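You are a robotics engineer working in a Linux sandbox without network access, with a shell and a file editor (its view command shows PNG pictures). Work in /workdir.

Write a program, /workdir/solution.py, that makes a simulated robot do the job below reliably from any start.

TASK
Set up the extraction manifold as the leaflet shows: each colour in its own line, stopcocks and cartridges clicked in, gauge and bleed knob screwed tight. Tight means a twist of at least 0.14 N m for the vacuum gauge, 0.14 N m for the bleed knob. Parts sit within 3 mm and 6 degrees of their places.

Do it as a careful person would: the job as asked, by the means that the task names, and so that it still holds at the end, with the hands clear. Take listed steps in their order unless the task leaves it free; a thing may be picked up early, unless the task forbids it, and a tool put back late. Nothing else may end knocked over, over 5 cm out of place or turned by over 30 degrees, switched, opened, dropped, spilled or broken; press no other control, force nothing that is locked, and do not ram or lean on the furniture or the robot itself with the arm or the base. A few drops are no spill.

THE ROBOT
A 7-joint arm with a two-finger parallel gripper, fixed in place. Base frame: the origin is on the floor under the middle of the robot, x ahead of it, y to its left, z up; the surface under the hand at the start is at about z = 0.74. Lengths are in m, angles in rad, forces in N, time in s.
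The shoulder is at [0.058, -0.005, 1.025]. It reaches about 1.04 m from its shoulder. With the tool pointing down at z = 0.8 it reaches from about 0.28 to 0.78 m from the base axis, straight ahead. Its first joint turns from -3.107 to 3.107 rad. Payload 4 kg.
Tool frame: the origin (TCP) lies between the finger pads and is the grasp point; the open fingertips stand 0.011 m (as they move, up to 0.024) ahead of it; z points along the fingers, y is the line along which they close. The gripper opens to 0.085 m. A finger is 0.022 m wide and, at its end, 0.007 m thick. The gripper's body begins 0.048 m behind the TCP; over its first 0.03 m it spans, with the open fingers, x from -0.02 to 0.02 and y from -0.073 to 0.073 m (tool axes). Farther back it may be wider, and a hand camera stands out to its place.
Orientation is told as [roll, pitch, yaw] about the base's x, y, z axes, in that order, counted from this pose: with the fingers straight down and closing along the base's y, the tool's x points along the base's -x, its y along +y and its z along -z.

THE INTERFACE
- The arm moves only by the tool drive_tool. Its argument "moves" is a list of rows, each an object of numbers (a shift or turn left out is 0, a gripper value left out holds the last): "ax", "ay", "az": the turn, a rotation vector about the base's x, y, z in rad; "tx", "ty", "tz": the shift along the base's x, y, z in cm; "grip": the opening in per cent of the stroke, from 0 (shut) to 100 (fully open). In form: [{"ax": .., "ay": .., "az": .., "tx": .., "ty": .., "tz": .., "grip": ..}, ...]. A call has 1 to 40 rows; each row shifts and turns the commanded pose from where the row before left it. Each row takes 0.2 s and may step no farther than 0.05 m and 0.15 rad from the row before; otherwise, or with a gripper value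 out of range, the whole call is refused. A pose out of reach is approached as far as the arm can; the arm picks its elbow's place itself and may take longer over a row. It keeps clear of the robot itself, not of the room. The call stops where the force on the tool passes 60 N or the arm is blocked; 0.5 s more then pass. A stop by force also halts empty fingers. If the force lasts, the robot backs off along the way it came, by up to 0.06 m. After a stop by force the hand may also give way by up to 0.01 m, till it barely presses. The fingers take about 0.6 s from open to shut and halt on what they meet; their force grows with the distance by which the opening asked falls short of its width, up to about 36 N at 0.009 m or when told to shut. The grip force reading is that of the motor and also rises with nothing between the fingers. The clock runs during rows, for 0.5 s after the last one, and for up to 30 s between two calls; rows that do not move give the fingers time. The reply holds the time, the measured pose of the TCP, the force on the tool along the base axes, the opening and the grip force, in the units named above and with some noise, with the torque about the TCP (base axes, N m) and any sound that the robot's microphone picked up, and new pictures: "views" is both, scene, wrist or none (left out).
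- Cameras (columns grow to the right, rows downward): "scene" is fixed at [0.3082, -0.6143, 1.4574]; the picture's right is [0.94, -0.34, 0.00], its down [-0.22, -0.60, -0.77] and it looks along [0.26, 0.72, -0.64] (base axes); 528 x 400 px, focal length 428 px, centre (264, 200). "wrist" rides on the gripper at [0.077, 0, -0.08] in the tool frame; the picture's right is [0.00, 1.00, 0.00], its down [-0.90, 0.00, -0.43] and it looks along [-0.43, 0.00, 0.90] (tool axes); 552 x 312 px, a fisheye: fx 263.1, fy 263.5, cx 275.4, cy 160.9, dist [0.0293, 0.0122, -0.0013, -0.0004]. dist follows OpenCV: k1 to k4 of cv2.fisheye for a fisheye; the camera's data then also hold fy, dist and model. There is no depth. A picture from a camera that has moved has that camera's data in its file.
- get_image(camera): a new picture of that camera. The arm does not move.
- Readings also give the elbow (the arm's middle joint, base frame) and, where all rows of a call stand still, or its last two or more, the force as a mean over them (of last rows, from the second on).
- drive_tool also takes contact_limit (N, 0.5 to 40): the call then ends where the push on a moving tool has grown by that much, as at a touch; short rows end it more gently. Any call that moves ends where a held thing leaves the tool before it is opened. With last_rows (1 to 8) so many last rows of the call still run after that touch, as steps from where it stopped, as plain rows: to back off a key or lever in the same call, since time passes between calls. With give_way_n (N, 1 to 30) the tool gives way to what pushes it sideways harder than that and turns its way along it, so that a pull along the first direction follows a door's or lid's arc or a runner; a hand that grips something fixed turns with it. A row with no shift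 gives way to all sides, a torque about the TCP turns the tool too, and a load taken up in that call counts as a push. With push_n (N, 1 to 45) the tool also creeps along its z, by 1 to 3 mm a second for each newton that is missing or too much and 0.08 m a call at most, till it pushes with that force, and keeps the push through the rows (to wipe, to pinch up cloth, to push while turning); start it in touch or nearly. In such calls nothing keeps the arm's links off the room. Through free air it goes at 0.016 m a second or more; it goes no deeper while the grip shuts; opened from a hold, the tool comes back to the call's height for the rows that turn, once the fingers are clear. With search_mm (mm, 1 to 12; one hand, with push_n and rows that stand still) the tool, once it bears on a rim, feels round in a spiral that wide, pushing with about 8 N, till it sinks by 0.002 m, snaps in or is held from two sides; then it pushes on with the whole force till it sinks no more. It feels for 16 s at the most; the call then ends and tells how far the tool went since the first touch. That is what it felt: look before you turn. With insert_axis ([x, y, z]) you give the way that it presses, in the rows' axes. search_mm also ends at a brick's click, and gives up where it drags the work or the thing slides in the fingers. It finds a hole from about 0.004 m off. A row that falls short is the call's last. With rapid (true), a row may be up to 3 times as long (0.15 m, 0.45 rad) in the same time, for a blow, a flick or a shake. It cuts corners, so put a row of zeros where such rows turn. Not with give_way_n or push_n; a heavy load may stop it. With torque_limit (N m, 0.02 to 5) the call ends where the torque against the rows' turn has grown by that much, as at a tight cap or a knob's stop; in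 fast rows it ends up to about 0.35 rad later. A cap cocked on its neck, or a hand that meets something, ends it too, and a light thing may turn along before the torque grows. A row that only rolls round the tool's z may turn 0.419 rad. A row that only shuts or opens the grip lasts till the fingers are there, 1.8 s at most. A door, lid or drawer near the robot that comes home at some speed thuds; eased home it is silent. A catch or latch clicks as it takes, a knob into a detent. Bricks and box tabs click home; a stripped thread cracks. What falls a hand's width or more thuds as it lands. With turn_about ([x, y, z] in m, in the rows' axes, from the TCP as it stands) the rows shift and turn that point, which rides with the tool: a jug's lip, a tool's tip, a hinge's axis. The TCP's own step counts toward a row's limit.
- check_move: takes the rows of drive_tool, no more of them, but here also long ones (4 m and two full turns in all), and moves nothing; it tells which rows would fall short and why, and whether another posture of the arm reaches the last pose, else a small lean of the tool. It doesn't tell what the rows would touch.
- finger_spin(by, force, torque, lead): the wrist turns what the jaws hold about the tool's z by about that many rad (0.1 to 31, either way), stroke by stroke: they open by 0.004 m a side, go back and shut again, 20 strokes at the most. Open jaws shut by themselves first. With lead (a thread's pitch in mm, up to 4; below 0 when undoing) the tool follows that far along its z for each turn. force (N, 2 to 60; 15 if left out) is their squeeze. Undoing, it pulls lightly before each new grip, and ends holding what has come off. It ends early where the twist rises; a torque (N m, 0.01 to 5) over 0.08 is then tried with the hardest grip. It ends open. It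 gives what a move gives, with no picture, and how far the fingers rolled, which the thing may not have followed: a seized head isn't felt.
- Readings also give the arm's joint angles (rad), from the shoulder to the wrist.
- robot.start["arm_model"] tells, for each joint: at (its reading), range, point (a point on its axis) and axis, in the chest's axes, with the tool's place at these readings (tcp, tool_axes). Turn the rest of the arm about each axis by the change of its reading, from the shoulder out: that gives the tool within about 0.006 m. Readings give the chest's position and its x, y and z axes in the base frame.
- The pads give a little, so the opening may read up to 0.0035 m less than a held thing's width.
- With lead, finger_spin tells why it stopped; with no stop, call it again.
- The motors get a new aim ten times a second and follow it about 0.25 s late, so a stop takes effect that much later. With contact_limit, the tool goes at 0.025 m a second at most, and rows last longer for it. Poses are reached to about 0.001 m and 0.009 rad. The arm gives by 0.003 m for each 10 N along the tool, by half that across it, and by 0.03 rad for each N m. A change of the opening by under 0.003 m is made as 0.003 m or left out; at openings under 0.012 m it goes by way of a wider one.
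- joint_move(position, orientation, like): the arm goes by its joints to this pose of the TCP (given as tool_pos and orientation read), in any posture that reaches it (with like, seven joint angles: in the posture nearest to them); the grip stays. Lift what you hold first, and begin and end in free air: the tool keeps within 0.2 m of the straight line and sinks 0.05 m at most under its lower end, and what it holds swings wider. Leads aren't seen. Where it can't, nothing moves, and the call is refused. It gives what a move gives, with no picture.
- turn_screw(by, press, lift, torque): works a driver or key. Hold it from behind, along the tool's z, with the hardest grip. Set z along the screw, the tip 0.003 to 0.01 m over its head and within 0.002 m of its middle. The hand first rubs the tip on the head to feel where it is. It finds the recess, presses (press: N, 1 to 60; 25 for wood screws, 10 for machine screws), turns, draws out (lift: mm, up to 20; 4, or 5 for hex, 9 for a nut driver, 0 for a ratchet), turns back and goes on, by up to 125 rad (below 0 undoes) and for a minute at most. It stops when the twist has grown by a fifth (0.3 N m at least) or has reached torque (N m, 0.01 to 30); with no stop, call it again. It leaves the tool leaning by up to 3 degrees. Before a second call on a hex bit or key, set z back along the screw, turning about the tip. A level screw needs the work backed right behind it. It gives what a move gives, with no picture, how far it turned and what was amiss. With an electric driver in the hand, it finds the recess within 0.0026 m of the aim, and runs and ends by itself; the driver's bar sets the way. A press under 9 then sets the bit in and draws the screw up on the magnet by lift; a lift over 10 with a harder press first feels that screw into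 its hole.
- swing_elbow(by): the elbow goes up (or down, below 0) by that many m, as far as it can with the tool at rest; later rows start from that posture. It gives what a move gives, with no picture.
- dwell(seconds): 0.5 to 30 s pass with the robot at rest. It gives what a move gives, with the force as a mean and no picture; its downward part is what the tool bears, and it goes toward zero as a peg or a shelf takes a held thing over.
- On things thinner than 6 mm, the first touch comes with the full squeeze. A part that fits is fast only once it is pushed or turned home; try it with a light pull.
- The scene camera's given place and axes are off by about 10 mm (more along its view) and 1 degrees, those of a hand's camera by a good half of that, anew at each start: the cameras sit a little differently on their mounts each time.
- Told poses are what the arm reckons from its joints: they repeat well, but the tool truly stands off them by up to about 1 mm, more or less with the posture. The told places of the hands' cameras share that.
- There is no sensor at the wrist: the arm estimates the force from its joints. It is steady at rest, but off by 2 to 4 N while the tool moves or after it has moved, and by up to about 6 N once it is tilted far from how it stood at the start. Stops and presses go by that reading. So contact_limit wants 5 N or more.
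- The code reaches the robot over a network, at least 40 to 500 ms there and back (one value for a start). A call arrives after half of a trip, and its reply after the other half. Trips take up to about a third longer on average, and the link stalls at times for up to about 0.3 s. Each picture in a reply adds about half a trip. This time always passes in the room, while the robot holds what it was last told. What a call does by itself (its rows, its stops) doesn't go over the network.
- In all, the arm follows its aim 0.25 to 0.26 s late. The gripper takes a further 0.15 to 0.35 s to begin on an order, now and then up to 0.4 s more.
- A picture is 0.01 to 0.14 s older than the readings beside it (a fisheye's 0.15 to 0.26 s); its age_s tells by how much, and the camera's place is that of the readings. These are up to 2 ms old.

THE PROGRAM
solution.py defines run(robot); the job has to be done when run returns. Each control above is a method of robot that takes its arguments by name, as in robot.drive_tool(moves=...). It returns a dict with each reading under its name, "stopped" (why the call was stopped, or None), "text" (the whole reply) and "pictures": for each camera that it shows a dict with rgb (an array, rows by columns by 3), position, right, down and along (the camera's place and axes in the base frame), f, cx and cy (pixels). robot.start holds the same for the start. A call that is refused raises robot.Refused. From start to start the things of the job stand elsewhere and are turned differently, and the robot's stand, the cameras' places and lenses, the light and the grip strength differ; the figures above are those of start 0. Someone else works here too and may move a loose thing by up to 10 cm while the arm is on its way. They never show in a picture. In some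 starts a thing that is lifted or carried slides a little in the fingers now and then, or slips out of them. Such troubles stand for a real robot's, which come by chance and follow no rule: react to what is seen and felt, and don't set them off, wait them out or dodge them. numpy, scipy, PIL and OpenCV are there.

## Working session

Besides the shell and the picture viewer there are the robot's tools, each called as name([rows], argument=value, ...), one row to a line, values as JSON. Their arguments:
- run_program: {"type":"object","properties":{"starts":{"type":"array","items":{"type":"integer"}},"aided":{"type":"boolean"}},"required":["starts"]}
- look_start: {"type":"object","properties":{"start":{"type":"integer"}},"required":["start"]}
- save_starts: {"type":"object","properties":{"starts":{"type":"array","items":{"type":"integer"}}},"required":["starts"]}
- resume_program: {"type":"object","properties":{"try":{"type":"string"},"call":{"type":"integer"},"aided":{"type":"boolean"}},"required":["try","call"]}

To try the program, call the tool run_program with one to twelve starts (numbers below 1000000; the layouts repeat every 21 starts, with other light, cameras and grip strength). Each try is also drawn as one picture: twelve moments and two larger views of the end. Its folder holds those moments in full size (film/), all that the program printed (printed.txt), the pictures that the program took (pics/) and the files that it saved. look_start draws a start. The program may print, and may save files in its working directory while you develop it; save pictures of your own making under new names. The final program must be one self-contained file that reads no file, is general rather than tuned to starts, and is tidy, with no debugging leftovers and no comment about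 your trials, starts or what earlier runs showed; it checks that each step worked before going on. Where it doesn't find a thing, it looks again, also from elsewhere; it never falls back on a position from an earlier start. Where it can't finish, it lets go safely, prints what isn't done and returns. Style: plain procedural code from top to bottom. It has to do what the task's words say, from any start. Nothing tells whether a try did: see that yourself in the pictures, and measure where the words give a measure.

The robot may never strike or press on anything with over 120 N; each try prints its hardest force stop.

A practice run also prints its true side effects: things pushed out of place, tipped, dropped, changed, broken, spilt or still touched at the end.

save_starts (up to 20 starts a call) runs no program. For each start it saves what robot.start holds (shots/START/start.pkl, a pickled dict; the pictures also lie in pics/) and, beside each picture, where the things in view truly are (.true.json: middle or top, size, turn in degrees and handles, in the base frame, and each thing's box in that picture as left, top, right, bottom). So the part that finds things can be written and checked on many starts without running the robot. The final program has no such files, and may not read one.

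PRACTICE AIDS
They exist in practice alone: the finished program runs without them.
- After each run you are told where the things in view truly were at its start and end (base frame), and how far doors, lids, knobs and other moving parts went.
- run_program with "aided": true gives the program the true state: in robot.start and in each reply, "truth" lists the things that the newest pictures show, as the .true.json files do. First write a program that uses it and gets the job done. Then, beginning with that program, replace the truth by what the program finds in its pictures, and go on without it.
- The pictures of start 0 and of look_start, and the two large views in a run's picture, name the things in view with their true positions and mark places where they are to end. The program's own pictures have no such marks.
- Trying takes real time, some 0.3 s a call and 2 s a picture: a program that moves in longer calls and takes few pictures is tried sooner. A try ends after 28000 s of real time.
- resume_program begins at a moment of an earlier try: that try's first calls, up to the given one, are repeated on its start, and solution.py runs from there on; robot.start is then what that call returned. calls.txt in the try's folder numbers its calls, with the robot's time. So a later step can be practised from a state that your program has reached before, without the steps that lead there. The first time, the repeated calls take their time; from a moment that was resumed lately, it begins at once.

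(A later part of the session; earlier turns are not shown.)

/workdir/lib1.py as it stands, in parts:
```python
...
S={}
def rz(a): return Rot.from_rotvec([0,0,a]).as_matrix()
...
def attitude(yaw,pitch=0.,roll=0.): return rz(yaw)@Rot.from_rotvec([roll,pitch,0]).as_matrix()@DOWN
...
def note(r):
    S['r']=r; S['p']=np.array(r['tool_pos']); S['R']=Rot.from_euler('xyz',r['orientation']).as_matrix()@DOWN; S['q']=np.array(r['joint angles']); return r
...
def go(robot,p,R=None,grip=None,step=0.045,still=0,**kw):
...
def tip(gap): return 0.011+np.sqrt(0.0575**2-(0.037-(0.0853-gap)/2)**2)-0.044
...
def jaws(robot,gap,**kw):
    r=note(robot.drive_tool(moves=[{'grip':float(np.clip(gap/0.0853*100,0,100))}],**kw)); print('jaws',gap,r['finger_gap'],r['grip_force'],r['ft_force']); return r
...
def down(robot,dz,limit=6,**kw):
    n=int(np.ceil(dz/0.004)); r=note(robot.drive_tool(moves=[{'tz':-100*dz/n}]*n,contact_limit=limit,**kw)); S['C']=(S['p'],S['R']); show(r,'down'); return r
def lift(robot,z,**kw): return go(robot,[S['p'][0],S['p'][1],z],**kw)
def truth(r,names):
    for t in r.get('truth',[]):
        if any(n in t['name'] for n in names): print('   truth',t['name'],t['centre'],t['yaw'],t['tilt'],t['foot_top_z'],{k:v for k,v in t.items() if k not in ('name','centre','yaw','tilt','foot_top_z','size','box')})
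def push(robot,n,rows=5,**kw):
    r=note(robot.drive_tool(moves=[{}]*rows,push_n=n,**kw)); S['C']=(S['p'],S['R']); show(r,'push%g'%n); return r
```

View /workdir/runs/010_start12/film.png

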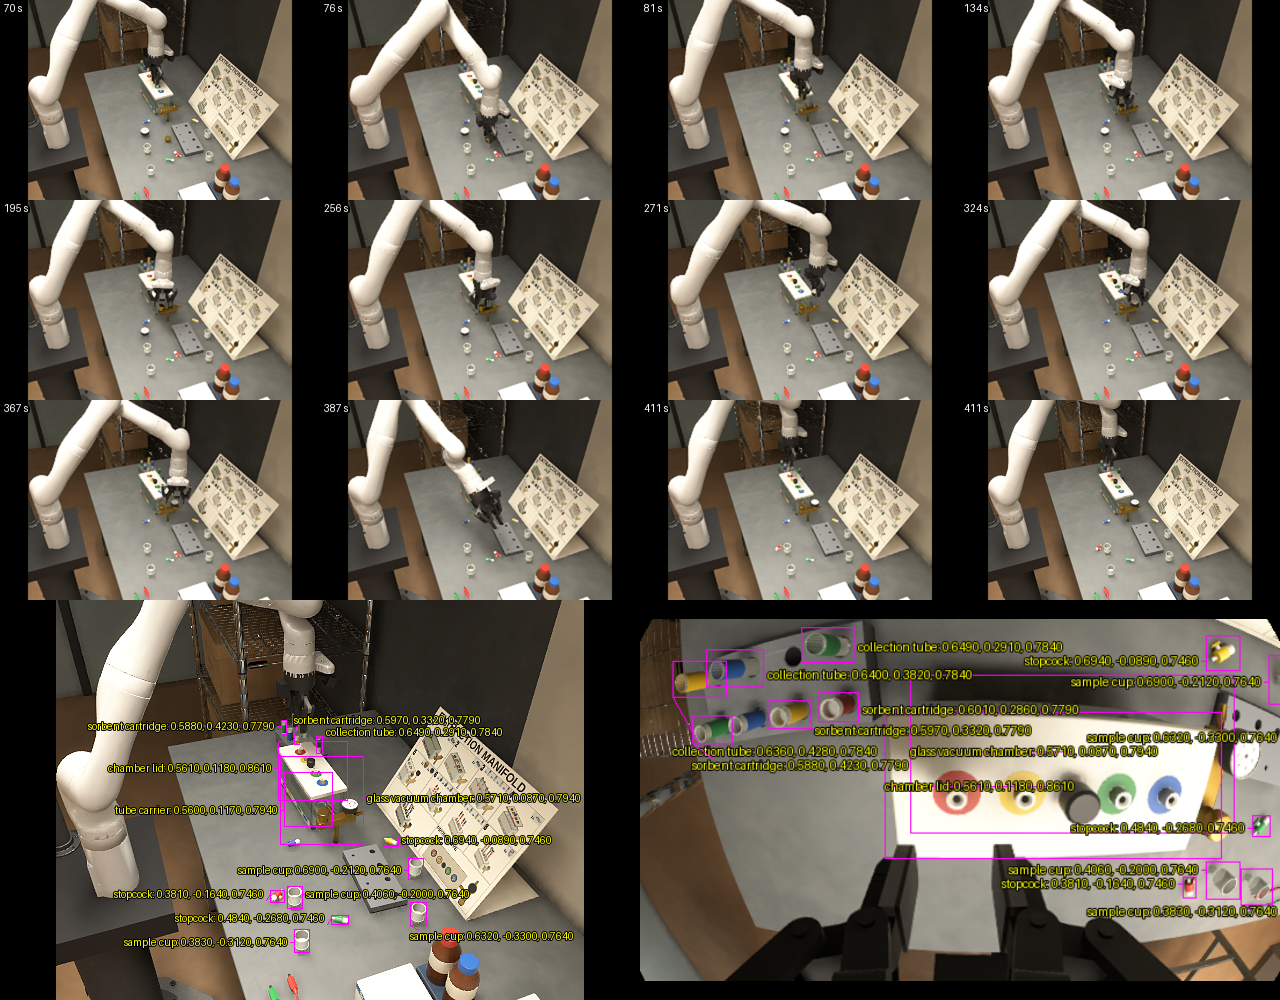

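View /workdir/start0/pics/000_scene.png

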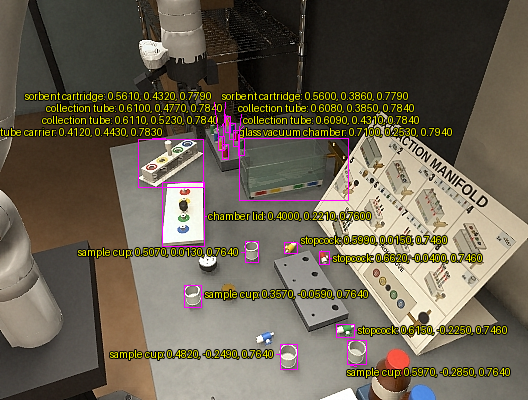

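```bash
cd /workdir && cat runs/010*/printed.txt; ls runs/010*/pics; cat shots/12/pics/*wrist.true.json | head -80
```

```text
[ 0.     -0.     -0.0001] [-1.4, 0.9, 0.5]
jaws 0 0.0209 41.8 [-1.4, 1.0, 0.4]
   truth stopcock [0.522, -0.257, 0.746] -150.0 90 [0.737, 0.756] {}
   truth stopcock [0.694, -0.089, 0.746] 36.0 90 [0.736, 0.756] {}
   truth stopcock [0.484, -0.268, 0.746] 55.0 90 [0.736, 0.756] {}
   truth stopcock [0.464, -0.014, 0.746] 92.0 90 [0.736, 0.756] {}
tip in tool [ 0.0106 -0.0039  0.0382]
   truth stopcock [0.381, -0.164, 0.746] -57.0 90 [0.736, 0.756] {}
   truth stopcock [0.694, -0.089, 0.746] 36.0 90 [0.736, 0.756] {}
   truth stopcock [0.484, -0.268, 0.746] 55.0 90 [0.736, 0.756] {}
   truth stopcock [0.464, -0.014, 0.746] 92.0 90 [0.736, 0.756] {}
[ 0.0004 -0.0004  0.0034] [ 0.723  0.67   0.557  1.454 -0.3    1.145 -1.908]
down clock: 402.3|tool_pos: [0.5379, 0.1842, 0.8922]|orientation: [0.001, 0.068, 1.367]|ft_force: [-0.4, 0.0, 0.9]|torque: [0.15, 0.12, -0.2]|finger_gap: 0.0|grip_force: 33.3
[ 0.0005 -0.0005 -0.0103]
   truth stopcock [0.381, -0.164, 0.746] -57.0 90 [0.736, 0.756] {}
   truth stopcock [0.694, -0.089, 0.746] 36.0 90 [0.736, 0.756] {}
   truth stopcock [0.484, -0.268, 0.746] 55.0 90 [0.736, 0.756] {}
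   truth stopcock [0.464, -0.014, 0.746] 92.0 90 [0.736, 0.756] {}
jaws 0.028 0.0281 0.0 [-2.1, 0.4, 3.3]
   truth stopcock [0.381, -0.164, 0.746] -57.0 90 [0.736, 0.756] {}
   truth stopcock [0.694, -0.089, 0.746] 36.0 90 [0.736, 0.756] {}
   truth stopcock [0.484, -0.268, 0.746] 55.0 90 [0.736, 0.756] {}
   truth stopcock [0.464, -0.014, 0.746] 92.0 90 [0.736, 0.756] {}
   truth stopcock [0.381, -0.164, 0.746] -57.0 90 [0.736, 0.756] {}
   truth stopcock [0.694, -0.089, 0.746] 36.0 90 [0.736, 0.756] {}
   truth stopcock [0.484, -0.268, 0.746] 55.0 90 [0.736, 0.756] {}
082_wrist.json
082_wrist.png
085_wrist.json
085_wrist.png
087_wrist.json
087_wrist.png
090_wrist.json
090_wrist.png
091_wrist.json
091_wrist.png
092_wrist.json
092_wrist.png
095_wrist.json
095_wrist.png
{"time_s": 0.0, "things": [{"name": "glass vacuum chamber", "centre": [0.571, 0.087, 0.794], "size": [0.279, 0.118, 0.108], "yaw": -87.0, "tilt": 0, "foot_top_z": [0.74, 0.848], "box": [117, 155, 273, 231]}, {"name": "tube carrier", "centre": [0.388, 0.322, 0.783], "size": [0.197, 0.069, 0.086], "yaw": -175.0, "tilt": 0, "foot_top_z": [0.74, 0.826], "box": [302, 29, 348, 147]}, {"name": "chamber lid", "centre": [0.394, 0.138, 0.76], "size": [0.224, 0.096, 0.041], "yaw": -106.0, "tilt": 0, "foot_top_z": [0.74, 0.781], "box": [153, 48, 289, 138]}, {"name": "collection tube", "centre": [0.645, 0.336, 0.784], "size": [0.016, 0.016, 0.08], "yaw": -84.0, "tilt": 0, "foot_top_z": [0.744, 0.824], "box": [321, 217, 335, 240]}, {"name": "sample cup", "centre": [0.406, -0.2, 0.764], "size": [0.029, 0.029, 0.048], "yaw": 138.0, "tilt": 0, "foot_top_z": [0.74, 0.788], "box": [51, 106, 73, 125]}, {"name": "collection tube", "centre": [0.636, 0.428, 0.784], "size": [0.016, 0.016, 0.08], "yaw": -84.0, "tilt": 0, "foot_top_z":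 [0.744, 0.824]}, {"name": "sample cup", "centre": [0.69, -0.212, 0.764], "size": [0.029, 0.029, 0.048], "yaw": 96.0, "tilt": 0, "foot_top_z": [0.74, 0.788], "box": [86, 217, 104, 237]}, {"name": "collection tube", "centre": [0.65, 0.291, 0.784], "size": [0.016, 0.016, 0.08], "yaw": -84.0, "tilt": 0, "foot_top_z": [0.744, 0.824], "box": [300, 220, 311, 242]}, {"name": "sample cup", "centre": [0.632, -0.33, 0.764], "size": [0.029, 0.029, 0.048], "yaw": -104.0, "tilt": 0, "foot_top_z": [0.74, 0.788], "box": [46, 195, 64, 214]}, {"name": "collection tube", "centre": [0.641, 0.382, 0.784], "size": [0.016, 0.016, 0.08], "yaw": -84.0, "tilt": 0, "foot_top_z": [0.744, 0.824], "box": [343, 215, 359, 237]}, {"name": "sample cup", "centre": [0.383, -0.312, 0.764], "size": [0.029, 0.029, 0.048], "yaw": 156.0, "tilt": 0, "foot_top_z": [0.74, 0.788], "box": [17, 100, 39, 119]}, {"name": "stopcock", "centre": [0.523, -0.257, 0.746], "size": [0.014, 0.021, 0.035], "yaw": -150.0, "tilt": 90, "foot_top_z": [0.736, 0.756], "box": [62, 157, 72, 167]}, {"name": "sorbent cartridge", "centre": [0.602, 0.286, 0.779], "size": [0.016, 0.016, 0.07], "yaw": -84.0, "tilt": 0, "foot_top_z": [0.744, 0.814], "box": [299, 200, 309, 220]}, {"name": "stopcock", "centre": [0.694, -0.089, 0.746], "size": [0.014, 0.021, 0.035], "yaw": 36.0, "tilt": 90, "foot_top_z": [0.736, 0.756]}, {"name": "sorbent cartridge", "centre": [0.597, 0.332, 0.779], "size": [0.016, 0.016, 0.07], "yaw": -84.0, "tilt": 0, "foot_top_z": [0.744, 0.814], "box": [322, 198, 334, 217]}, {"name": "stopcock", "centre": [0.484, -0.268, 0.746], "size": [0.014, 0.021, 0.035], "yaw": 55.0, "tilt": 90, "foot_top_z": [0.736, 0.756], "box": [53, 139, 62, 153]}]}
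```

```bash
cd /workdir && cat > ex.py <<'E'
CH=np.array([0.560,0.1187,0]); CY=np.radians(-87.06)
def cp(x,y,z): return CH+rz(CY)@[x,y,0]+[0,0,z]
def run(robot):
    note(robot.start); S['v']=True
    h=np.radians(120); hd=np.array([np.cos(h),np.sin(h),0]); side=np.array([np.cos(h+np.pi/2),np.sin(h+np.pi/2),0])
    R=attitude(h,0.785); mid=np.array([0.523,-0.257,0.747])
    corner=mid+0.0075*hd; corner[2]=0.7415
    p=corner-R@[-0.011,0,tip(0.021)]
    go(robot,[p[0],p[1],0.93],R,grip=0.028); go(robot,p+[0,0,0.03],views='wrist',still=1); go(robot,p,step=0.01); print(S['p']-p,S['r']['ft_force']); r=jaws(robot,0,views='wrist'); truth(r,['stop'])
    tipw=mid-0.0175*hd-side*(r['finger_gap']/2-0.0068); t=S['R'].T@(tipw-S['p']); print('tip in tool',t)
    r=lift(robot,0.96,views='wrist'); R=attitude(0.5,0.785-np.pi/2); port=cp(-0.072,0,0.868)
    q=port-R@t; r=go(robot,[q[0],q[1],0.96],R,views='wrist'); print(r['text'])
E
cat lib1.py ex.py > solution.py
```

```text
(no output)
```

resume_program(try="008", call=60, aided=true)

```text
refused: try: one of 003_start12, 004_start12, 005_start12, 006_start12, 007_start12, 008_start12, 009_start12, 010_start12
```

resume_program(try="008_start12", call=60, aided=true)

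```text
start 12: the program ran to its end; ended at 398 s after 6 calls; force stops 0; side effects: none; picture: runs/011_start12/film.png
truly, at the start (base frame, m): glass vacuum chamber middle [0.571, 0.087, 0.794], turned -87.0 degrees; tube carrier middle [0.388, 0.322, 0.783], turned -175.0 degrees; chamber lid middle [0.394, 0.138, 0.76], turned -106.0 degrees; collection tube middle [0.645, 0.336, 0.784], turned -84.0 degrees; sample cup middle [0.406, -0.2, 0.764], turned 138.0 degrees; collection tube middle [0.636, 0.428, 0.784], turned -84.0 degrees; sample cup middle [0.69, -0.212, 0.764], turned 96.0 degrees; collection tube middle [0.65, 0.291, 0.784], turned -84.0 degrees; sample cup middle [0.632, -0.33, 0.764], turned -104.0 degrees; collection tube middle [0.641, 0.382, 0.784], turned -84.0 degrees; sample cup middle [0.383, -0.312, 0.764], turned 156.0 degrees; stopcock middle [0.523, -0.257, 0.746], turned -150.0 degrees; sorbent cartridge middle [0.602, 0.286, 0.779], turned -84.0 degrees; stopcock middle [0.694, -0.089, 0.746], turned 36.0 degrees; sorbent cartridge middle [0.597, 0.332, 0.779], turned -84.0 degrees; stopcock middle [0.484, -0.268, 0.746], turned 55.0 degrees
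truly, at the end (base frame, m): glass vacuum chamber middle [0.571, 0.087, 0.794], turned -87.0 degrees; tube carrier middle [0.56, 0.117, 0.794], turned -87.0 degrees; chamber lid middle [0.56, 0.118, 0.861], turned -87.0 degrees; sample cup middle [0.406, -0.2, 0.764], turned 138.0 degrees; collection tube middle [0.636, 0.428, 0.784], turned -84.0 degrees; sample cup middle [0.69, -0.212, 0.764], turned 96.0 degrees; sample cup middle [0.632, -0.33, 0.764], turned -104.0 degrees; collection tube middle [0.64, 0.382, 0.784], turned -84.0 degrees; sample cup middle [0.383, -0.312, 0.764], turned 156.0 degrees; stopcock middle [0.474, 0.273, 0.746], turned 62.0 degrees; stopcock middle [0.694, -0.089, 0.746], turned 36.0 degrees; sorbent cartridge middle [0.597, 0.332, 0.779], turned -84.0 degrees; stopcock middle [0.484, -0.268, 0.746], turned 55.0 degrees; sorbent cartridge middle [0.588, 0.423, 0.779], turned -84.0 degrees; stopcock middle [0.461, -0.008, 0.746], turned 111.0 degrees; sorbent cartridge middle [0.593, 0.378, 0.779], turned -84.0 degrees
go [ 0.5146 -0.2424  0.93  ] err mm [ 0.1  0.7 -0.4] mrad [ 2.  3. -4.] q [ 0.57  0.59  1.02  2.14  0.55  0.1  -1.36] F [0.4, -0.4, -0.4] gap 0.0277   t 386.8
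go [ 0.5146 -0.2424  0.7965] err mm [-0.3 -0.5  0.1] mrad [-1.  4.  0.] q [ 0.5   1.03  0.98  2.21  0.4  -0.29 -1.5 ] F [-0.6, 0.0, 0.7] gap 0.0277   t 388.4
go [ 0.5146 -0.2424  0.7665] err mm [ 0.  -0.  -0.1] mrad [-1.  4. -2.] q [ 0.49  1.12  0.95  2.2   0.35 -0.35 -1.51] F [-1.4, 0.9, 0.5] gap 0.0277   t 390.3
[ 0.     -0.     -0.0001] [-1.4, 0.9, 0.5]
jaws 0 0.0209 41.8 [-1.4, 1.0, 0.4]
   truth stopcock [0.522, -0.257, 0.746] -150.0 90 [0.737, 0.756] {}
   truth stopcock [0.694, -0.089, 0.746] 36.0 90 [0.736, 0.756] {}
   truth stopcock [0.484, -0.268, 0.746] 55.0 90 [0.736, 0.756] {}
   truth stopcock [0.464, -0.014, 0.746] 92.0 90 [0.736, 0.756] {}
tip in tool [ 0.0106 -0.0039  0.0382]
go [ 0.5144 -0.2424  0.96  ] err mm [0.  0.6 0.4] mrad [-1.  4. -2.] q [ 0.59  0.5   1.03  2.1   0.57  0.2  -1.33] F [-0.8, -0.5, 0.4] gap 0.0209   t 394.1
go [0.5374 0.1847 0.96  ] err mm [ -12.5 -231.5    0.1] mrad [-708.  530.  815.] q [ 0.35  0.5   0.63  1.57 -0.23  1.17 -1.47] F [-1.8, -0.3, 1.4] gap 0.0 stopped in row 11: the held thing left the tool; the commanded pose is now the measured one  t 397.3
clock: 397.3
tool_pos: [0.5249, -0.0468, 0.9601]
orientation: [0.005, 0.072, 1.368]
ft_force: [-1.8, -0.3, 1.4]
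torque: [0.2, 0.06, -0.15]
finger_gap: 0.0
grip_force: 34.1
joint angles: [0.351, 0.503, 0.627, 1.566, -0.232, 1.171, -1.466]
elbow: [0.2558, 0.064, 1.3921]
joints allow a turn about the tool's z of: [2.269, -5.76]
chest position: [0.0, 0.0, 1.0247]
chest axes: [[1.0, 0.0, 0.0], [0.0, 1.0, 0.0], [0.0, 0.0, 1.0]]
heard: thud
stopped in row 11: the held thing left the tool; the commanded pose is now the measured one
```

```bash
cd /workdir && ls runs/011*/pics; python3 - <<'E'
import cv2,glob,numpy as np
fs=sorted(glob.glob('runs/011*/pics/*wrist.png'))
ims=[cv2.resize(cv2.imread(f)[120:260,196:356],None,fx=4,fy=4,interpolation=cv2.INTER_CUBIC) for f in fs]
cv2.imwrite('v/m.png',np.vstack([np.hstack(ims[-4:-2]),np.hstack(ims[-2:])]))
E
```

```text
083_wrist.json
083_wrist.png
085_wrist.json
085_wrist.png
087_wrist.json
087_wrist.png
088_wrist.json
088_wrist.png
089_wrist.json
089_wrist.png
```

View /workdir/v/m.png

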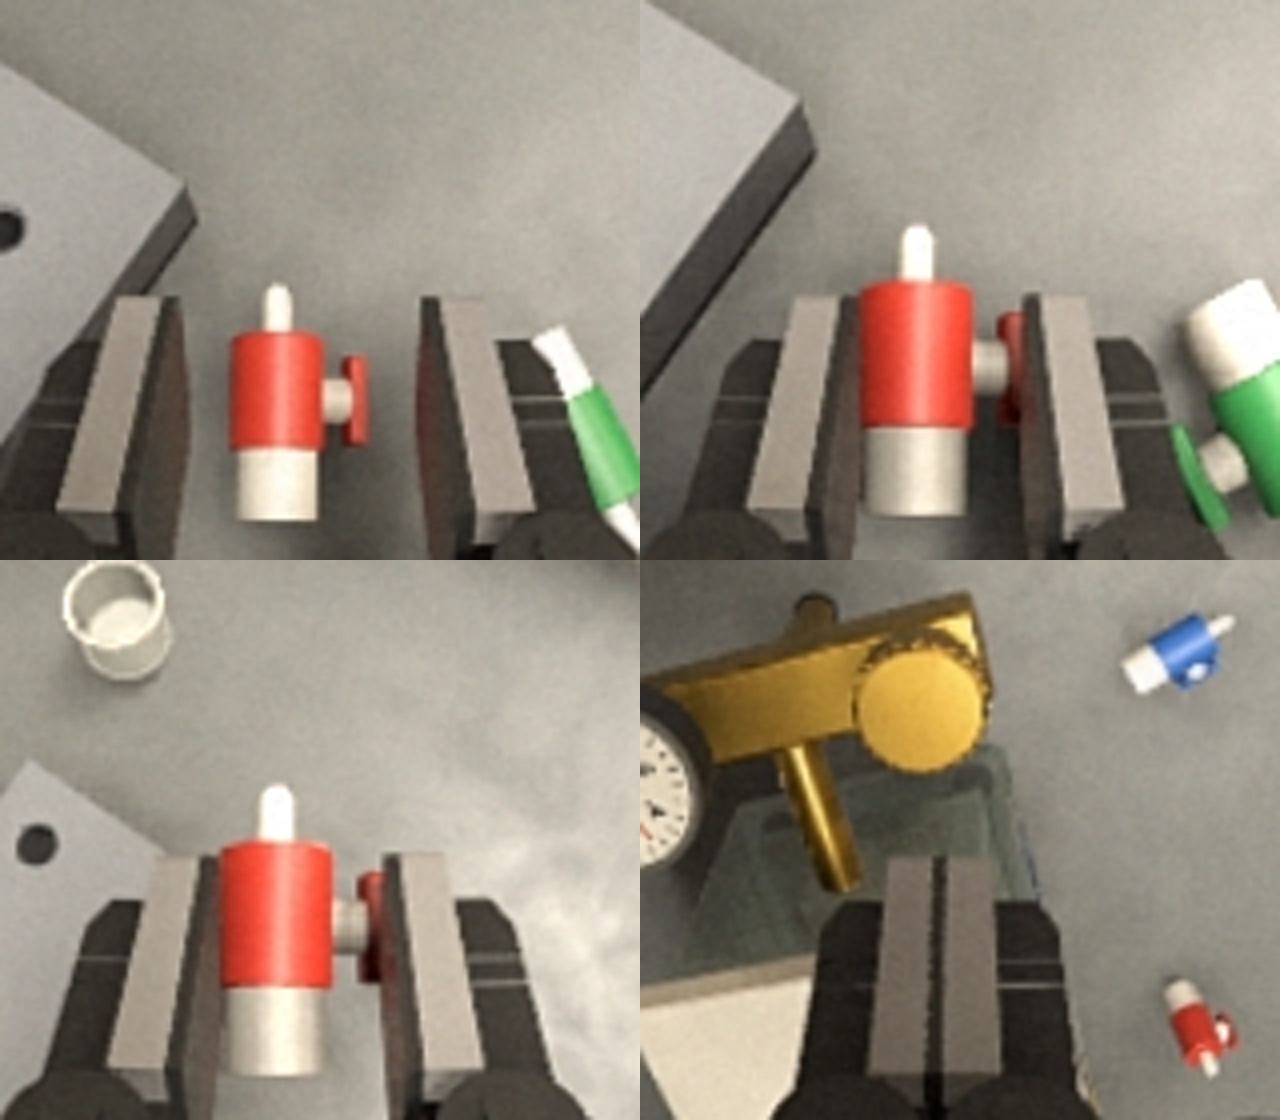

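```bash
cd /workdir && cat > ex.py <<'E'
CH=np.array([0.560,0.1187,0]); CY=np.radians(-87.06)
def cp(x,y,z): return CH+rz(CY)@[x,y,0]+[0,0,z]
def run(robot):
    note(robot.start); S['v']=True
    h=np.radians(120); hd=np.array([np.cos(h),np.sin(h),0]); side=np.array([np.cos(h+np.pi/2),np.sin(h+np.pi/2),0])
    R=attitude(h,0.785); mid=np.array([0.523,-0.257,0.747])+0.0033*side
    corner=mid+0.0135*hd; corner[2]=0.7412
    p=corner-R@[-0.011,0,tip(0.012)]
    go(robot,[p[0],p[1],0.93],R,grip=0.032); go(robot,p+[0,0,0.03],views='wrist',still=1); go(robot,p,step=0.01); print(S['p']-p,S['r']['ft_force']); r=jaws(robot,0,views='wrist'); truth(r,['stop'])
    tipw=mid-0.0175*hd; t=S['R'].T@(tipw-S['p']); print('tip in tool',t)
    r=lift(robot,0.96,views='wrist'); R=attitude(0.5,0.785-np.pi/2); port=cp(-0.072,0,0.868)
    q=port-R@t; r=go(robot,[q[0],q[1],0.96],R,views='wrist'); print(r['text'])
    r=go(robot,q+[0,0,0.004],step=0.02,views='wrist',still=1); truth(r,['stop']); print(S['p']-q,S['q'])
E
cat lib1.py ex.py > solution.py
```

```text
(no output)
```

resume_program(try="008_start12", call=60, aided=true)

```text
start 12: the program ran to its end; ended at 402 s after 7 calls; force stops 0; side effects: spe tap red is still touched; picture: runs/012_start12/film.png
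truly, at the start (base frame, m): glass vacuum chamber middle [0.571, 0.087, 0.794], turned -87.0 degrees; tube carrier middle [0.388, 0.322, 0.783], turned -175.0 degrees; chamber lid middle [0.394, 0.138, 0.76], turned -106.0 degrees; collection tube middle [0.645, 0.336, 0.784], turned -84.0 degrees; sample cup middle [0.406, -0.2, 0.764], turned 138.0 degrees; collection tube middle [0.636, 0.428, 0.784], turned -84.0 degrees; sample cup middle [0.69, -0.212, 0.764], turned 96.0 degrees; collection tube middle [0.65, 0.291, 0.784], turned -84.0 degrees; sample cup middle [0.632, -0.33, 0.764], turned -104.0 degrees; collection tube middle [0.641, 0.382, 0.784], turned -84.0 degrees; sample cup middle [0.383, -0.312, 0.764], turned 156.0 degrees; stopcock middle [0.523, -0.257, 0.746], turned -150.0 degrees; sorbent cartridge middle [0.602, 0.286, 0.779], turned -84.0 degrees; stopcock middle [0.694, -0.089, 0.746], turned 36.0 degrees; sorbent cartridge middle [0.597, 0.332, 0.779], turned -84.0 degrees; stopcock middle [0.484, -0.268, 0.746], turned 55.0 degrees
truly, at the end (base frame, m): glass vacuum chamber middle [0.571, 0.087, 0.794], turned -87.0 degrees; tube carrier middle [0.56, 0.117, 0.794], turned -87.0 degrees; chamber lid middle [0.56, 0.118, 0.861], turned -87.0 degrees; collection tube middle [0.557, 0.189, 0.797], turned 92.0 degrees; sample cup middle [0.406, -0.2, 0.764], turned 138.0 degrees; collection tube middle [0.636, 0.428, 0.784], turned -84.0 degrees; sample cup middle [0.69, -0.212, 0.764], turned 96.0 degrees; collection tube middle [0.649, 0.291, 0.784], turned -84.0 degrees; sample cup middle [0.632, -0.33, 0.764], turned -104.0 degrees; collection tube middle [0.64, 0.382, 0.784], turned -84.0 degrees; sample cup middle [0.383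, -0.312, 0.764], turned 156.0 degrees; stopcock middle [0.556, 0.194, 0.885], turned -174.0 degrees; stopcock middle [0.694, -0.089, 0.746], turned 36.0 degrees; sorbent cartridge middle [0.597, 0.332, 0.779], turned -84.0 degrees; stopcock middle [0.484, -0.268, 0.746], turned 55.0 degrees; sorbent cartridge middle [0.588, 0.423, 0.779], turned -84.0 degrees
go [ 0.5086 -0.2387  0.93  ] err mm [ 0.6  1.  -0.6] mrad [ 5.  5. -5.] q [ 0.59  0.59  1.04  2.16  0.56  0.1  -1.38] F [0.4, -0.2, -0.2] gap 0.0317   t 386.8
go [ 0.5086 -0.2387  0.7963] err mm [ 0.6 -0.7 -0.1] mrad [-2. -1. -0.] q [ 0.52  1.03  0.99  2.23  0.4  -0.32 -1.51] F [-0.9, 0.1, 0.9] gap 0.0317   t 388.4
go [ 0.5086 -0.2387  0.7663] err mm [-0.3  0.3  0.2] mrad [-2. -1. -0.] q [ 0.51  1.13  0.96  2.23  0.34 -0.38 -1.52] F [-1.3, 0.8, 0.0] gap 0.0317   t 390.1
[-0.0003  0.0003  0.0002] [-1.3, 0.8, 0.0]
jaws 0 0.0112 41.7 [-1.1, 0.8, 0.0]
   truth stopcock [0.518, -0.265, 0.746] -154.0 90 [0.736, 0.757] {}
   truth stopcock [0.694, -0.089, 0.746] 36.0 90 [0.736, 0.756] {}
   truth stopcock [0.484, -0.268, 0.746] 55.0 90 [0.736, 0.756] {}
   truth stopcock [0.464, -0.014, 0.746] 92.0 90 [0.736, 0.756] {}
tip in tool [ 0.0149 -0.0002  0.043 ]
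go [ 0.5082 -0.2384  0.96  ] err mm [ 0.  -0.3  0.2] mrad [0. 0. 2.] q [ 0.62  0.5   1.05  2.13  0.6   0.19 -1.37] F [-0.8, -0.8, 0.0] gap 0.0112   t 393.6
go [0.5387 0.1813 0.96  ] err mm [-0.7  0.7 -0.3] mrad [-1. -2. -0.] q [ 0.55  0.26  0.35  2.26 -2.06  0.3  -0.92] F [-0.9, 0.2, 1.2] gap 0.0112   t 399.9
clock: 399.9
tool_pos: [0.538, 0.182, 0.9597]
orientation: [-0.002, -0.787, 0.501]
ft_force: [-0.9, 0.2, 1.2]
torque: [-0.21, -0.01, -0.26]
finger_gap: 0.0112
grip_force: 41.7
joint angles: [0.55, 0.265, 0.349, 2.255, -2.058, 0.302, -0.922]
elbow: [0.1588, 0.054, 1.4301]
joints allow a turn about the tool's z of: [3.142, -4.363]
chest position: [0.0, 0.0, 1.0247]
chest axes: [[1.0, 0.0, 0.0], [0.0, 1.0, 0.0], [0.0, 0.0, 1.0]]
go [0.5387 0.1813 0.913 ] err mm [0.1 0.5 0.2] mrad [-1. -4. -2.] q [ 0.64  0.41  0.48  2.32 -2.32  0.48 -0.67] F [-0.4, -0.6, 2.3] gap 0.0112   t 401.7
   truth stopcock [0.556, 0.194, 0.885] -174.0 1 [0.867, 0.903] {}
   truth stopcock [0.694, -0.089, 0.746] 36.0 90 [0.736, 0.756] {}
   truth stopcock [0.484, -0.268, 0.746] 55.0 90 [0.736, 0.756] {}
[0.0001 0.0005 0.0042] [ 0.635  0.41   0.48   2.318 -2.321  0.485 -0.67 ]
```

```bash
cd /workdir && cat > crop.py <<'E'
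import cv2,glob,sys,numpy as np
run=int(sys.argv[1]); n=int(sys.argv[2]) if len(sys.argv)>2 else 6
fs=sorted(glob.glob(f'runs/{run:03d}*/pics/*wrist.png'))[-n:]
ims=[]
for f in fs:
    im=cv2.resize(cv2.imread(f)[90:250,206:346],None,fx=3,fy=3,interpolation=cv2.INTER_CUBIC); cv2.putText(im,f.split('/')[-1][:3],(3,14),0,0.5,(255,0,255)); ims.append(im)
while len(ims)%3: ims.append(ims[0]*0)
cv2.imwrite('v/m.png',np.vstack([np.hstack(ims[i:i+3]) for i in range(0,len(ims),3)]))
E
python3 crop.py 12 5
```

```text
(no output)
```

View /workdir/v/m.png

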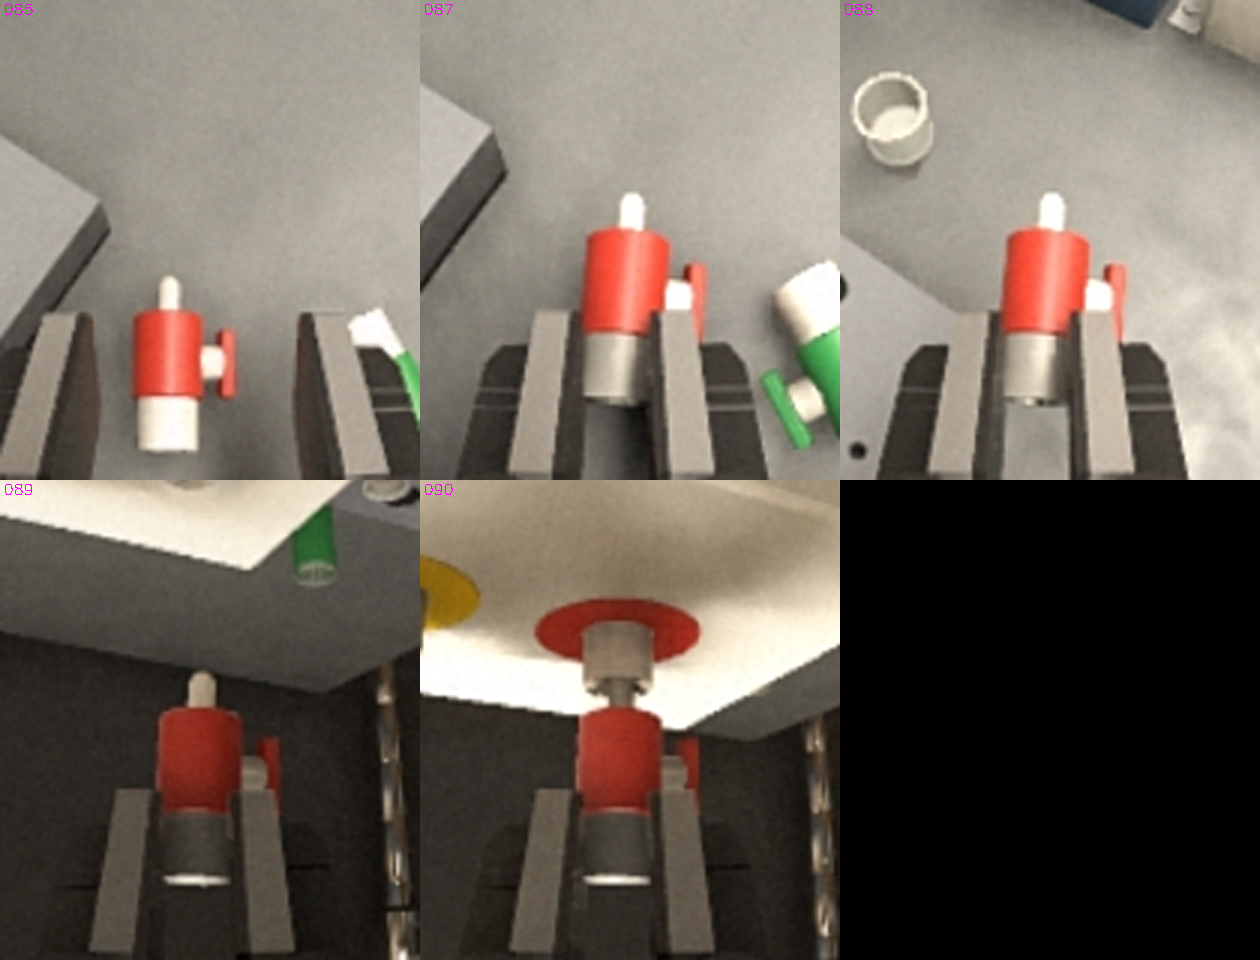

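```bash
cd /workdir && tail -3 runs/012*/calls.txt && cat > ex.py <<'E'
CH=np.array([0.560,0.1187,0]); CY=np.radians(-87.06)
def cp(x,y,z): return CH+rz(CY)@[x,y,0]+[0,0,z]
def run(robot):
    note(robot.start)
    for i in range(14):
        r=note(robot.drive_tool(moves=[{'tz':-0.1},{},{}],views='wrist' if i%3==2 else 'none')); print(r['tool_pos'],r['ft_force'],r['finger_gap'],[l for l in r['text'].split('\n') if l.startswith(('heard','stop'))])
        if i%3==2: truth({'truth':[t for t in r['truth'] if t['centre'][2]>.86]},['stop'])
E
cat lib1.py ex.py > solution.py
```

```text
65 393.6 s drive_tool
66 399.9 s drive_tool
67 401.7 s drive_tool
```

resume_program(try="012_start12", call=67, aided=true)

```text
start 12: the program ran to its end; ended at 423 s after 14 calls; force stops 0; side effects: spe tap red is still touched; picture: runs/013_start12/film.png
truly, at the start (base frame, m): glass vacuum chamber middle [0.571, 0.087, 0.794], turned -87.0 degrees; tube carrier middle [0.388, 0.322, 0.783], turned -175.0 degrees; chamber lid middle [0.394, 0.138, 0.76], turned -106.0 degrees; collection tube middle [0.645, 0.336, 0.784], turned -84.0 degrees; sample cup middle [0.406, -0.2, 0.764], turned 138.0 degrees; collection tube middle [0.636, 0.428, 0.784], turned -84.0 degrees; sample cup middle [0.69, -0.212, 0.764], turned 96.0 degrees; collection tube middle [0.65, 0.291, 0.784], turned -84.0 degrees; sample cup middle [0.632, -0.33, 0.764], turned -104.0 degrees; collection tube middle [0.641, 0.382, 0.784], turned -84.0 degrees; sample cup middle [0.383, -0.312, 0.764], turned 156.0 degrees; stopcock middle [0.523, -0.257, 0.746], turned -150.0 degrees; sorbent cartridge middle [0.602, 0.286, 0.779], turned -84.0 degrees; stopcock middle [0.694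, -0.089, 0.746], turned 36.0 degrees; sorbent cartridge middle [0.597, 0.332, 0.779], turned -84.0 degrees; stopcock middle [0.484, -0.268, 0.746], turned 55.0 degrees
truly, at the end (base frame, m): glass vacuum chamber middle [0.571, 0.087, 0.794], turned -87.0 degrees; tube carrier middle [0.56, 0.117, 0.794], turned -87.0 degrees; chamber lid middle [0.56, 0.119, 0.861], turned -87.0 degrees; collection tube middle [0.557, 0.189, 0.797], turned 92.0 degrees; sample cup middle [0.406, -0.2, 0.764], turned 138.0 degrees; collection tube middle [0.636, 0.428, 0.784], turned -84.0 degrees; sample cup middle [0.69, -0.212, 0.764], turned 96.0 degrees; collection tube middle [0.649, 0.291, 0.784], turned -84.0 degrees; sample cup middle [0.632, -0.33, 0.764], turned -104.0 degrees; collection tube middle [0.64, 0.382, 0.784], turned -84.0 degrees; sample cup middle [0.383, -0.312, 0.764], turned 156.0 degrees; stopcock middle [0.556, 0.194, 0.88], turned -175.0 degrees; stopcock middle [0.694, -0.089, 0.746], turned 36.0 degrees; sorbent cartridge middle [0.597, 0.332, 0.779], turned -84.0 degrees; stopcock middle [0.484, -0.268, 0.746], turned 55.0 degrees; sorbent cartridge middle [0.588, 0.423, 0.779], turned -84.0 degrees
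[0.5385, 0.1816, 0.912] [-1.4, -0.2, 2.2] 0.0112 []
[0.5386, 0.1814, 0.9111] [-1.4, 0.1, 2.1] 0.0112 []
[0.5385, 0.1818, 0.9101] [-1.3, 0.6, 1.9] 0.0112 []
   truth stopcock [0.556, 0.194, 0.882] -174.0 1 [0.864, 0.9] {}
[0.5385, 0.1815, 0.9088] [-1.2, 0.4, 1.9] 0.0112 []
[0.5387, 0.1815, 0.9087] [-0.8, 0.3, 3.7] 0.0112 []
[0.5386, 0.1815, 0.9086] [-1.6, 0.1, 6.1] 0.0112 []
   truth stopcock [0.556, 0.194, 0.881] -174.0 1 [0.863, 0.898] {}
[0.5387, 0.1815, 0.9086] [-1.6, 0.1, 6.0] 0.0112 []
[0.5387, 0.1814, 0.9085] [-2.1, -0.1, 7.8] 0.0112 []
[0.5388, 0.1814, 0.9085] [-2.9, -0.3, 9.4] 0.0112 []
   truth stopcock [0.556, 0.194, 0.881] -174.0 1 [0.863, 0.898] {}
[0.5388, 0.1814, 0.9084] [-3.4, -0.2, 11.4] 0.0112 []
[0.5387, 0.1814, 0.9083] [-2.8, -0.6, 12.5] 0.0112 []
[0.539, 0.1815, 0.9083] [-4.1, -0.6, 14.3] 0.0112 []
   truth stopcock [0.556, 0.194, 0.881] -174.0 1 [0.863, 0.898] {}
[0.5392, 0.1816, 0.9084] [-3.6, -1.3, 15.8] 0.0112 []
[0.5393, 0.1817, 0.9083] [-3.8, -1.5, 17.4] 0.0112 []
```

```bash
cd /workdir && python3 crop.py 13 5
```

```text
(no output)
```

View /workdir/v/m.png

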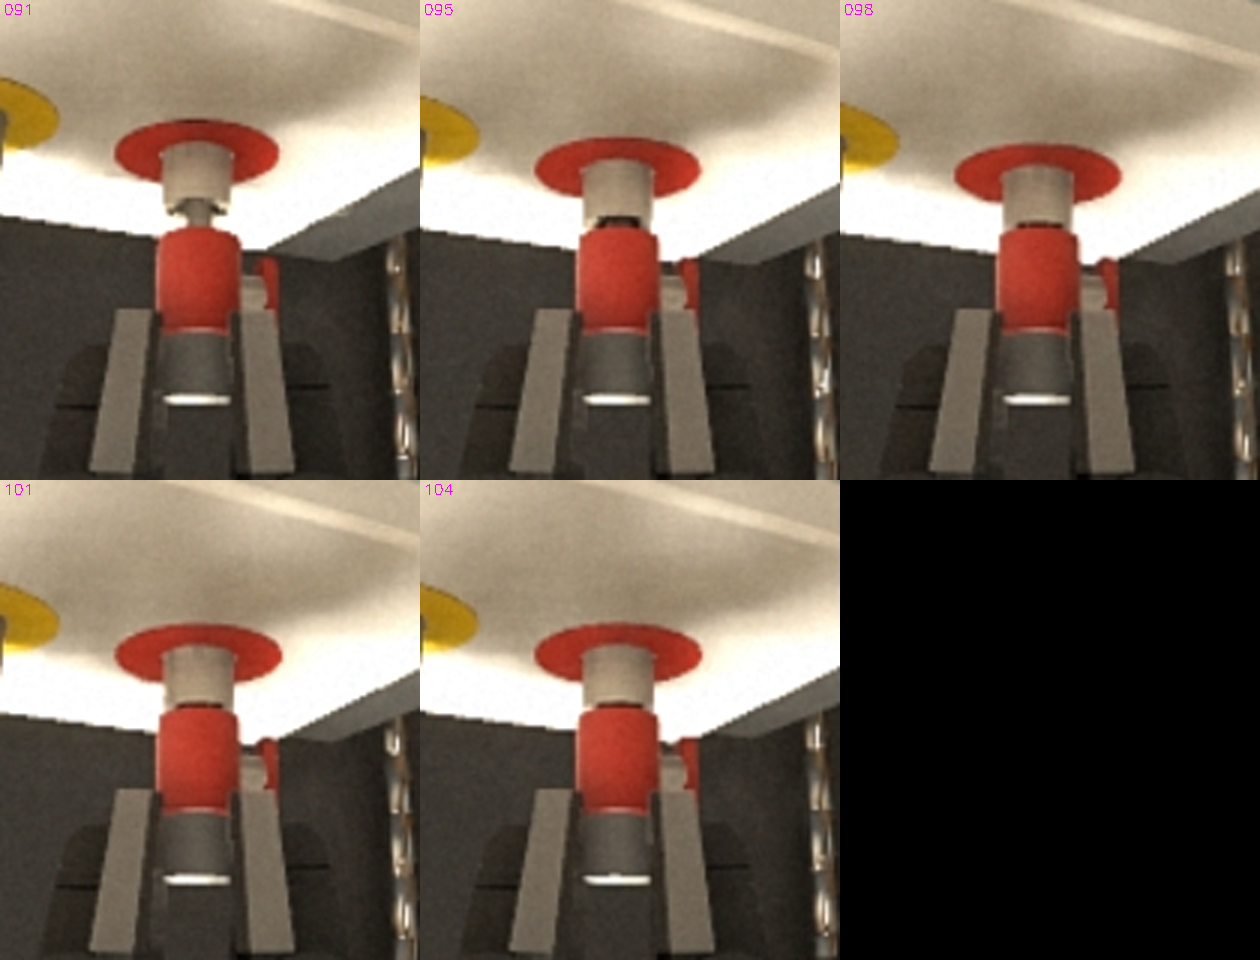

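```bash
cd /workdir && tail -3 runs/013*/calls.txt && cat > ex.py <<'E'
def snd(r): return [l for l in r['text'].split('\n') if l.startswith(('heard','stop'))]
def run(robot):
    note(robot.start)
    for i in range(14):
        r=note(robot.drive_tool(moves=[{'tz':-0.1},{},{}],views='wrist' if i%3==2 else 'none')); print(r['tool_pos'],r['ft_force'],r['finger_gap'],snd(r))
        if i%3==2: truth({'truth':[t for t in r['truth'] if t['centre'][2]>.86]},['stop'])
E
cat lib1.py ex.py > solution.py
```

```text
79 420.2 s drive_tool
80 421.8 s drive_tool
81 423.3 s drive_tool
```

resume_program(try="013_start12", call=81, aided=true)

```text
start 12: the program ran to its end; ended at 445 s after 14 calls; force stops 0; side effects: spe tap red is still touched; picture: runs/014_start12/film.png
truly, at the start (base frame, m): glass vacuum chamber middle [0.571, 0.087, 0.794], turned -87.0 degrees; tube carrier middle [0.388, 0.322, 0.783], turned -175.0 degrees; chamber lid middle [0.394, 0.138, 0.76], turned -106.0 degrees; collection tube middle [0.645, 0.336, 0.784], turned -84.0 degrees; sample cup middle [0.406, -0.2, 0.764], turned 138.0 degrees; collection tube middle [0.636, 0.428, 0.784], turned -84.0 degrees; sample cup middle [0.69, -0.212, 0.764], turned 96.0 degrees; collection tube middle [0.65, 0.291, 0.784], turned -84.0 degrees; sample cup middle [0.632, -0.33, 0.764], turned -104.0 degrees; collection tube middle [0.641, 0.382, 0.784], turned -84.0 degrees; sample cup middle [0.383, -0.312, 0.764], turned 156.0 degrees; stopcock middle [0.523, -0.257, 0.746], turned -150.0 degrees; sorbent cartridge middle [0.602, 0.286, 0.779], turned -84.0 degrees; stopcock middle [0.694, -0.089, 0.746], turned 36.0 degrees; sorbent cartridge middle [0.597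, 0.332, 0.779], turned -84.0 degrees; stopcock middle [0.484, -0.268, 0.746], turned 55.0 degrees
truly, at the end (base frame, m): glass vacuum chamber middle [0.571, 0.087, 0.794], turned -87.0 degrees; tube carrier middle [0.56, 0.117, 0.794], turned -87.0 degrees; chamber lid middle [0.56, 0.119, 0.861], turned -87.0 degrees; collection tube middle [0.557, 0.189, 0.797], turned 92.0 degrees; sample cup middle [0.406, -0.2, 0.764], turned 138.0 degrees; collection tube middle [0.636, 0.428, 0.784], turned -84.0 degrees; sample cup middle [0.69, -0.212, 0.764], turned 96.0 degrees; collection tube middle [0.649, 0.291, 0.784], turned -84.0 degrees; sample cup middle [0.632, -0.33, 0.764], turned -104.0 degrees; collection tube middle [0.64, 0.382, 0.784], turned -84.0 degrees; sample cup middle [0.383, -0.312, 0.764], turned 156.0 degrees; stopcock middle [0.557, 0.194, 0.879], turned -174.0 degrees; stopcock middle [0.694, -0.089, 0.746], turned 36.0 degrees; sorbent cartridge middle [0.597, 0.332, 0.779], turned -84.0 degrees; stopcock middle [0.484, -0.268, 0.746], turned 55.0 degrees; sorbent cartridge middle [0.588, 0.423, 0.779], turned -84.0 degrees
[0.5392, 0.182, 0.9082] [-4.0, -1.6, 19.0] 0.0112 []
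[0.5397, 0.1822, 0.9081] [-4.2, -1.1, 20.6] 0.0112 []
[0.5397, 0.1822, 0.9081] [-4.5, -1.2, 22.0] 0.0112 []
   truth stopcock [0.557, 0.194, 0.88] -174.0 2 [0.863, 0.898] {}
[0.5396, 0.1819, 0.9071] [-5.3, -1.5, 21.6] 0.0112 ['heard: snap']
[0.5395, 0.1819, 0.907] [-5.3, -1.6, 23.8] 0.0112 []
[0.5396, 0.182, 0.9069] [-5.9, -1.6, 24.8] 0.0112 []
   truth stopcock [0.556, 0.194, 0.879] -174.0 1 [0.862, 0.897] {}
[0.5397, 0.182, 0.9067] [-6.3, -1.7, 26.4] 0.0112 []
[0.5398, 0.182, 0.9066] [-7.0, -1.9, 28.1] 0.0112 []
[0.5397, 0.1822, 0.9063] [-7.5, -2.1, 29.7] 0.0112 []
   truth stopcock [0.556, 0.194, 0.879] -174.0 2 [0.862, 0.897] {}
[0.5399, 0.1822, 0.9062] [-7.2, -1.9, 29.4] 0.0112 []
[0.54, 0.1823, 0.906] [-6.7, -2.5, 30.8] 0.0112 []
[0.5401, 0.1824, 0.9058] [-7.8, -3.2, 32.3] 0.0112 []
   truth stopcock [0.557, 0.194, 0.879] -174.0 2 [0.862, 0.897] {}
[0.5403, 0.1822, 0.9057] [-8.4, -3.3, 33.9] 0.0112 []
[0.5404, 0.1826, 0.9039] [-7.8, -3.1, 33.5] 0.0112 []
```

```bash
cd /workdir
cat > ex.py <<'E'
CH=np.array([0.560,0.1187,0]); CY=np.radians(-87.06)
def cp(x,y,z): return CH+rz(CY)@[x,y,0]+[0,0,z]
def snd(r): return [l for l in r['text'].split('\n') if l.startswith(('heard','stop'))]
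def hi(r): truth({'truth':[t for t in r.get('truth',[]) if t['centre'][2]>.865]},[''])
def run(robot):
    note(robot.start); S['v']=True
    R=S['R']
    r=jaws(robot,0.022,views='wrist'); hi(r)
    r=go(robot,S['p']+[0,0,0.04],step=0.015,views='wrist'); hi(r)
    R=attitude(CY+np.radians(270)); go(robot,cp(-0.072,0,0.95),R); r=go(robot,cp(-0.072,0,0.91+tip(0.012)),views='wrist',still=1); hi(r)
    go(robot,cp(-0.072,0,0.8895+tip(0.012)),step=0.01); r=jaws(robot,0,views='wrist'); hi(r)
    r=go(robot,S['p'],attitude(CY+np.radians(270+87)),views='wrist'); hi(r)
    r=push(robot,28,views='wrist'); hi(r)
    r=go(robot,S['p']+[0,0,0.003],still=2,views='wrist'); hi(r)
    r=jaws(robot,0.024); lift(robot,0.99)
    R=attitude(np.radians(-84+225)); go(robot,[0.602,0.286,0.99],R); r=go(robot,[0.602,0.286,0.83+tip(0.016)],views='wrist',still=1)
    go(robot,[0.602,0.286,0.795+tip(0.016)],step=0.02); jaws(robot,0,views='wrist'); lift(robot,1.0)
    R=attitude(CY+np.radians(270)); go(robot,cp(-0.072,0,1.0),R); r=go(robot,cp(-0.072,0,0.901+0.051+tip(0.016)),views='wrist',still=1); hi(r)
    r=down(robot,0.02,views='wrist'); hi(r)
    r=push(robot,28,views='wrist'); hi(r)
    r=jaws(robot,0.024); r=lift(robot,1.06,views='wrist'); hi(r)
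    go(robot,[0.406,-0.2,1.06],grip=0.04); r=go(robot,[0.406,-0.2,0.80+tip(0.029)],views='wrist',still=1);go(robot,[0.406,-0.2,0.772+tip(0.029)],step=0.02); jaws(robot,0.024,views='wrist'); lift(robot,1.06)
    R=attitude(CY+np.radians(180)); go(robot,cp(-0.072,0,1.06),R);  r=go(robot,cp(-0.072,0,0.968+0.032+tip(0.029)),views='wrist',still=1); hi(r)
    r=down(robot,0.03,views='wrist'); hi(r)
    r=jaws(robot,0.04); r=lift(robot,1.08,views='wrist'); hi(r)
E
cat lib1.py ex.py > solution.py
```

```text
(no output)
```

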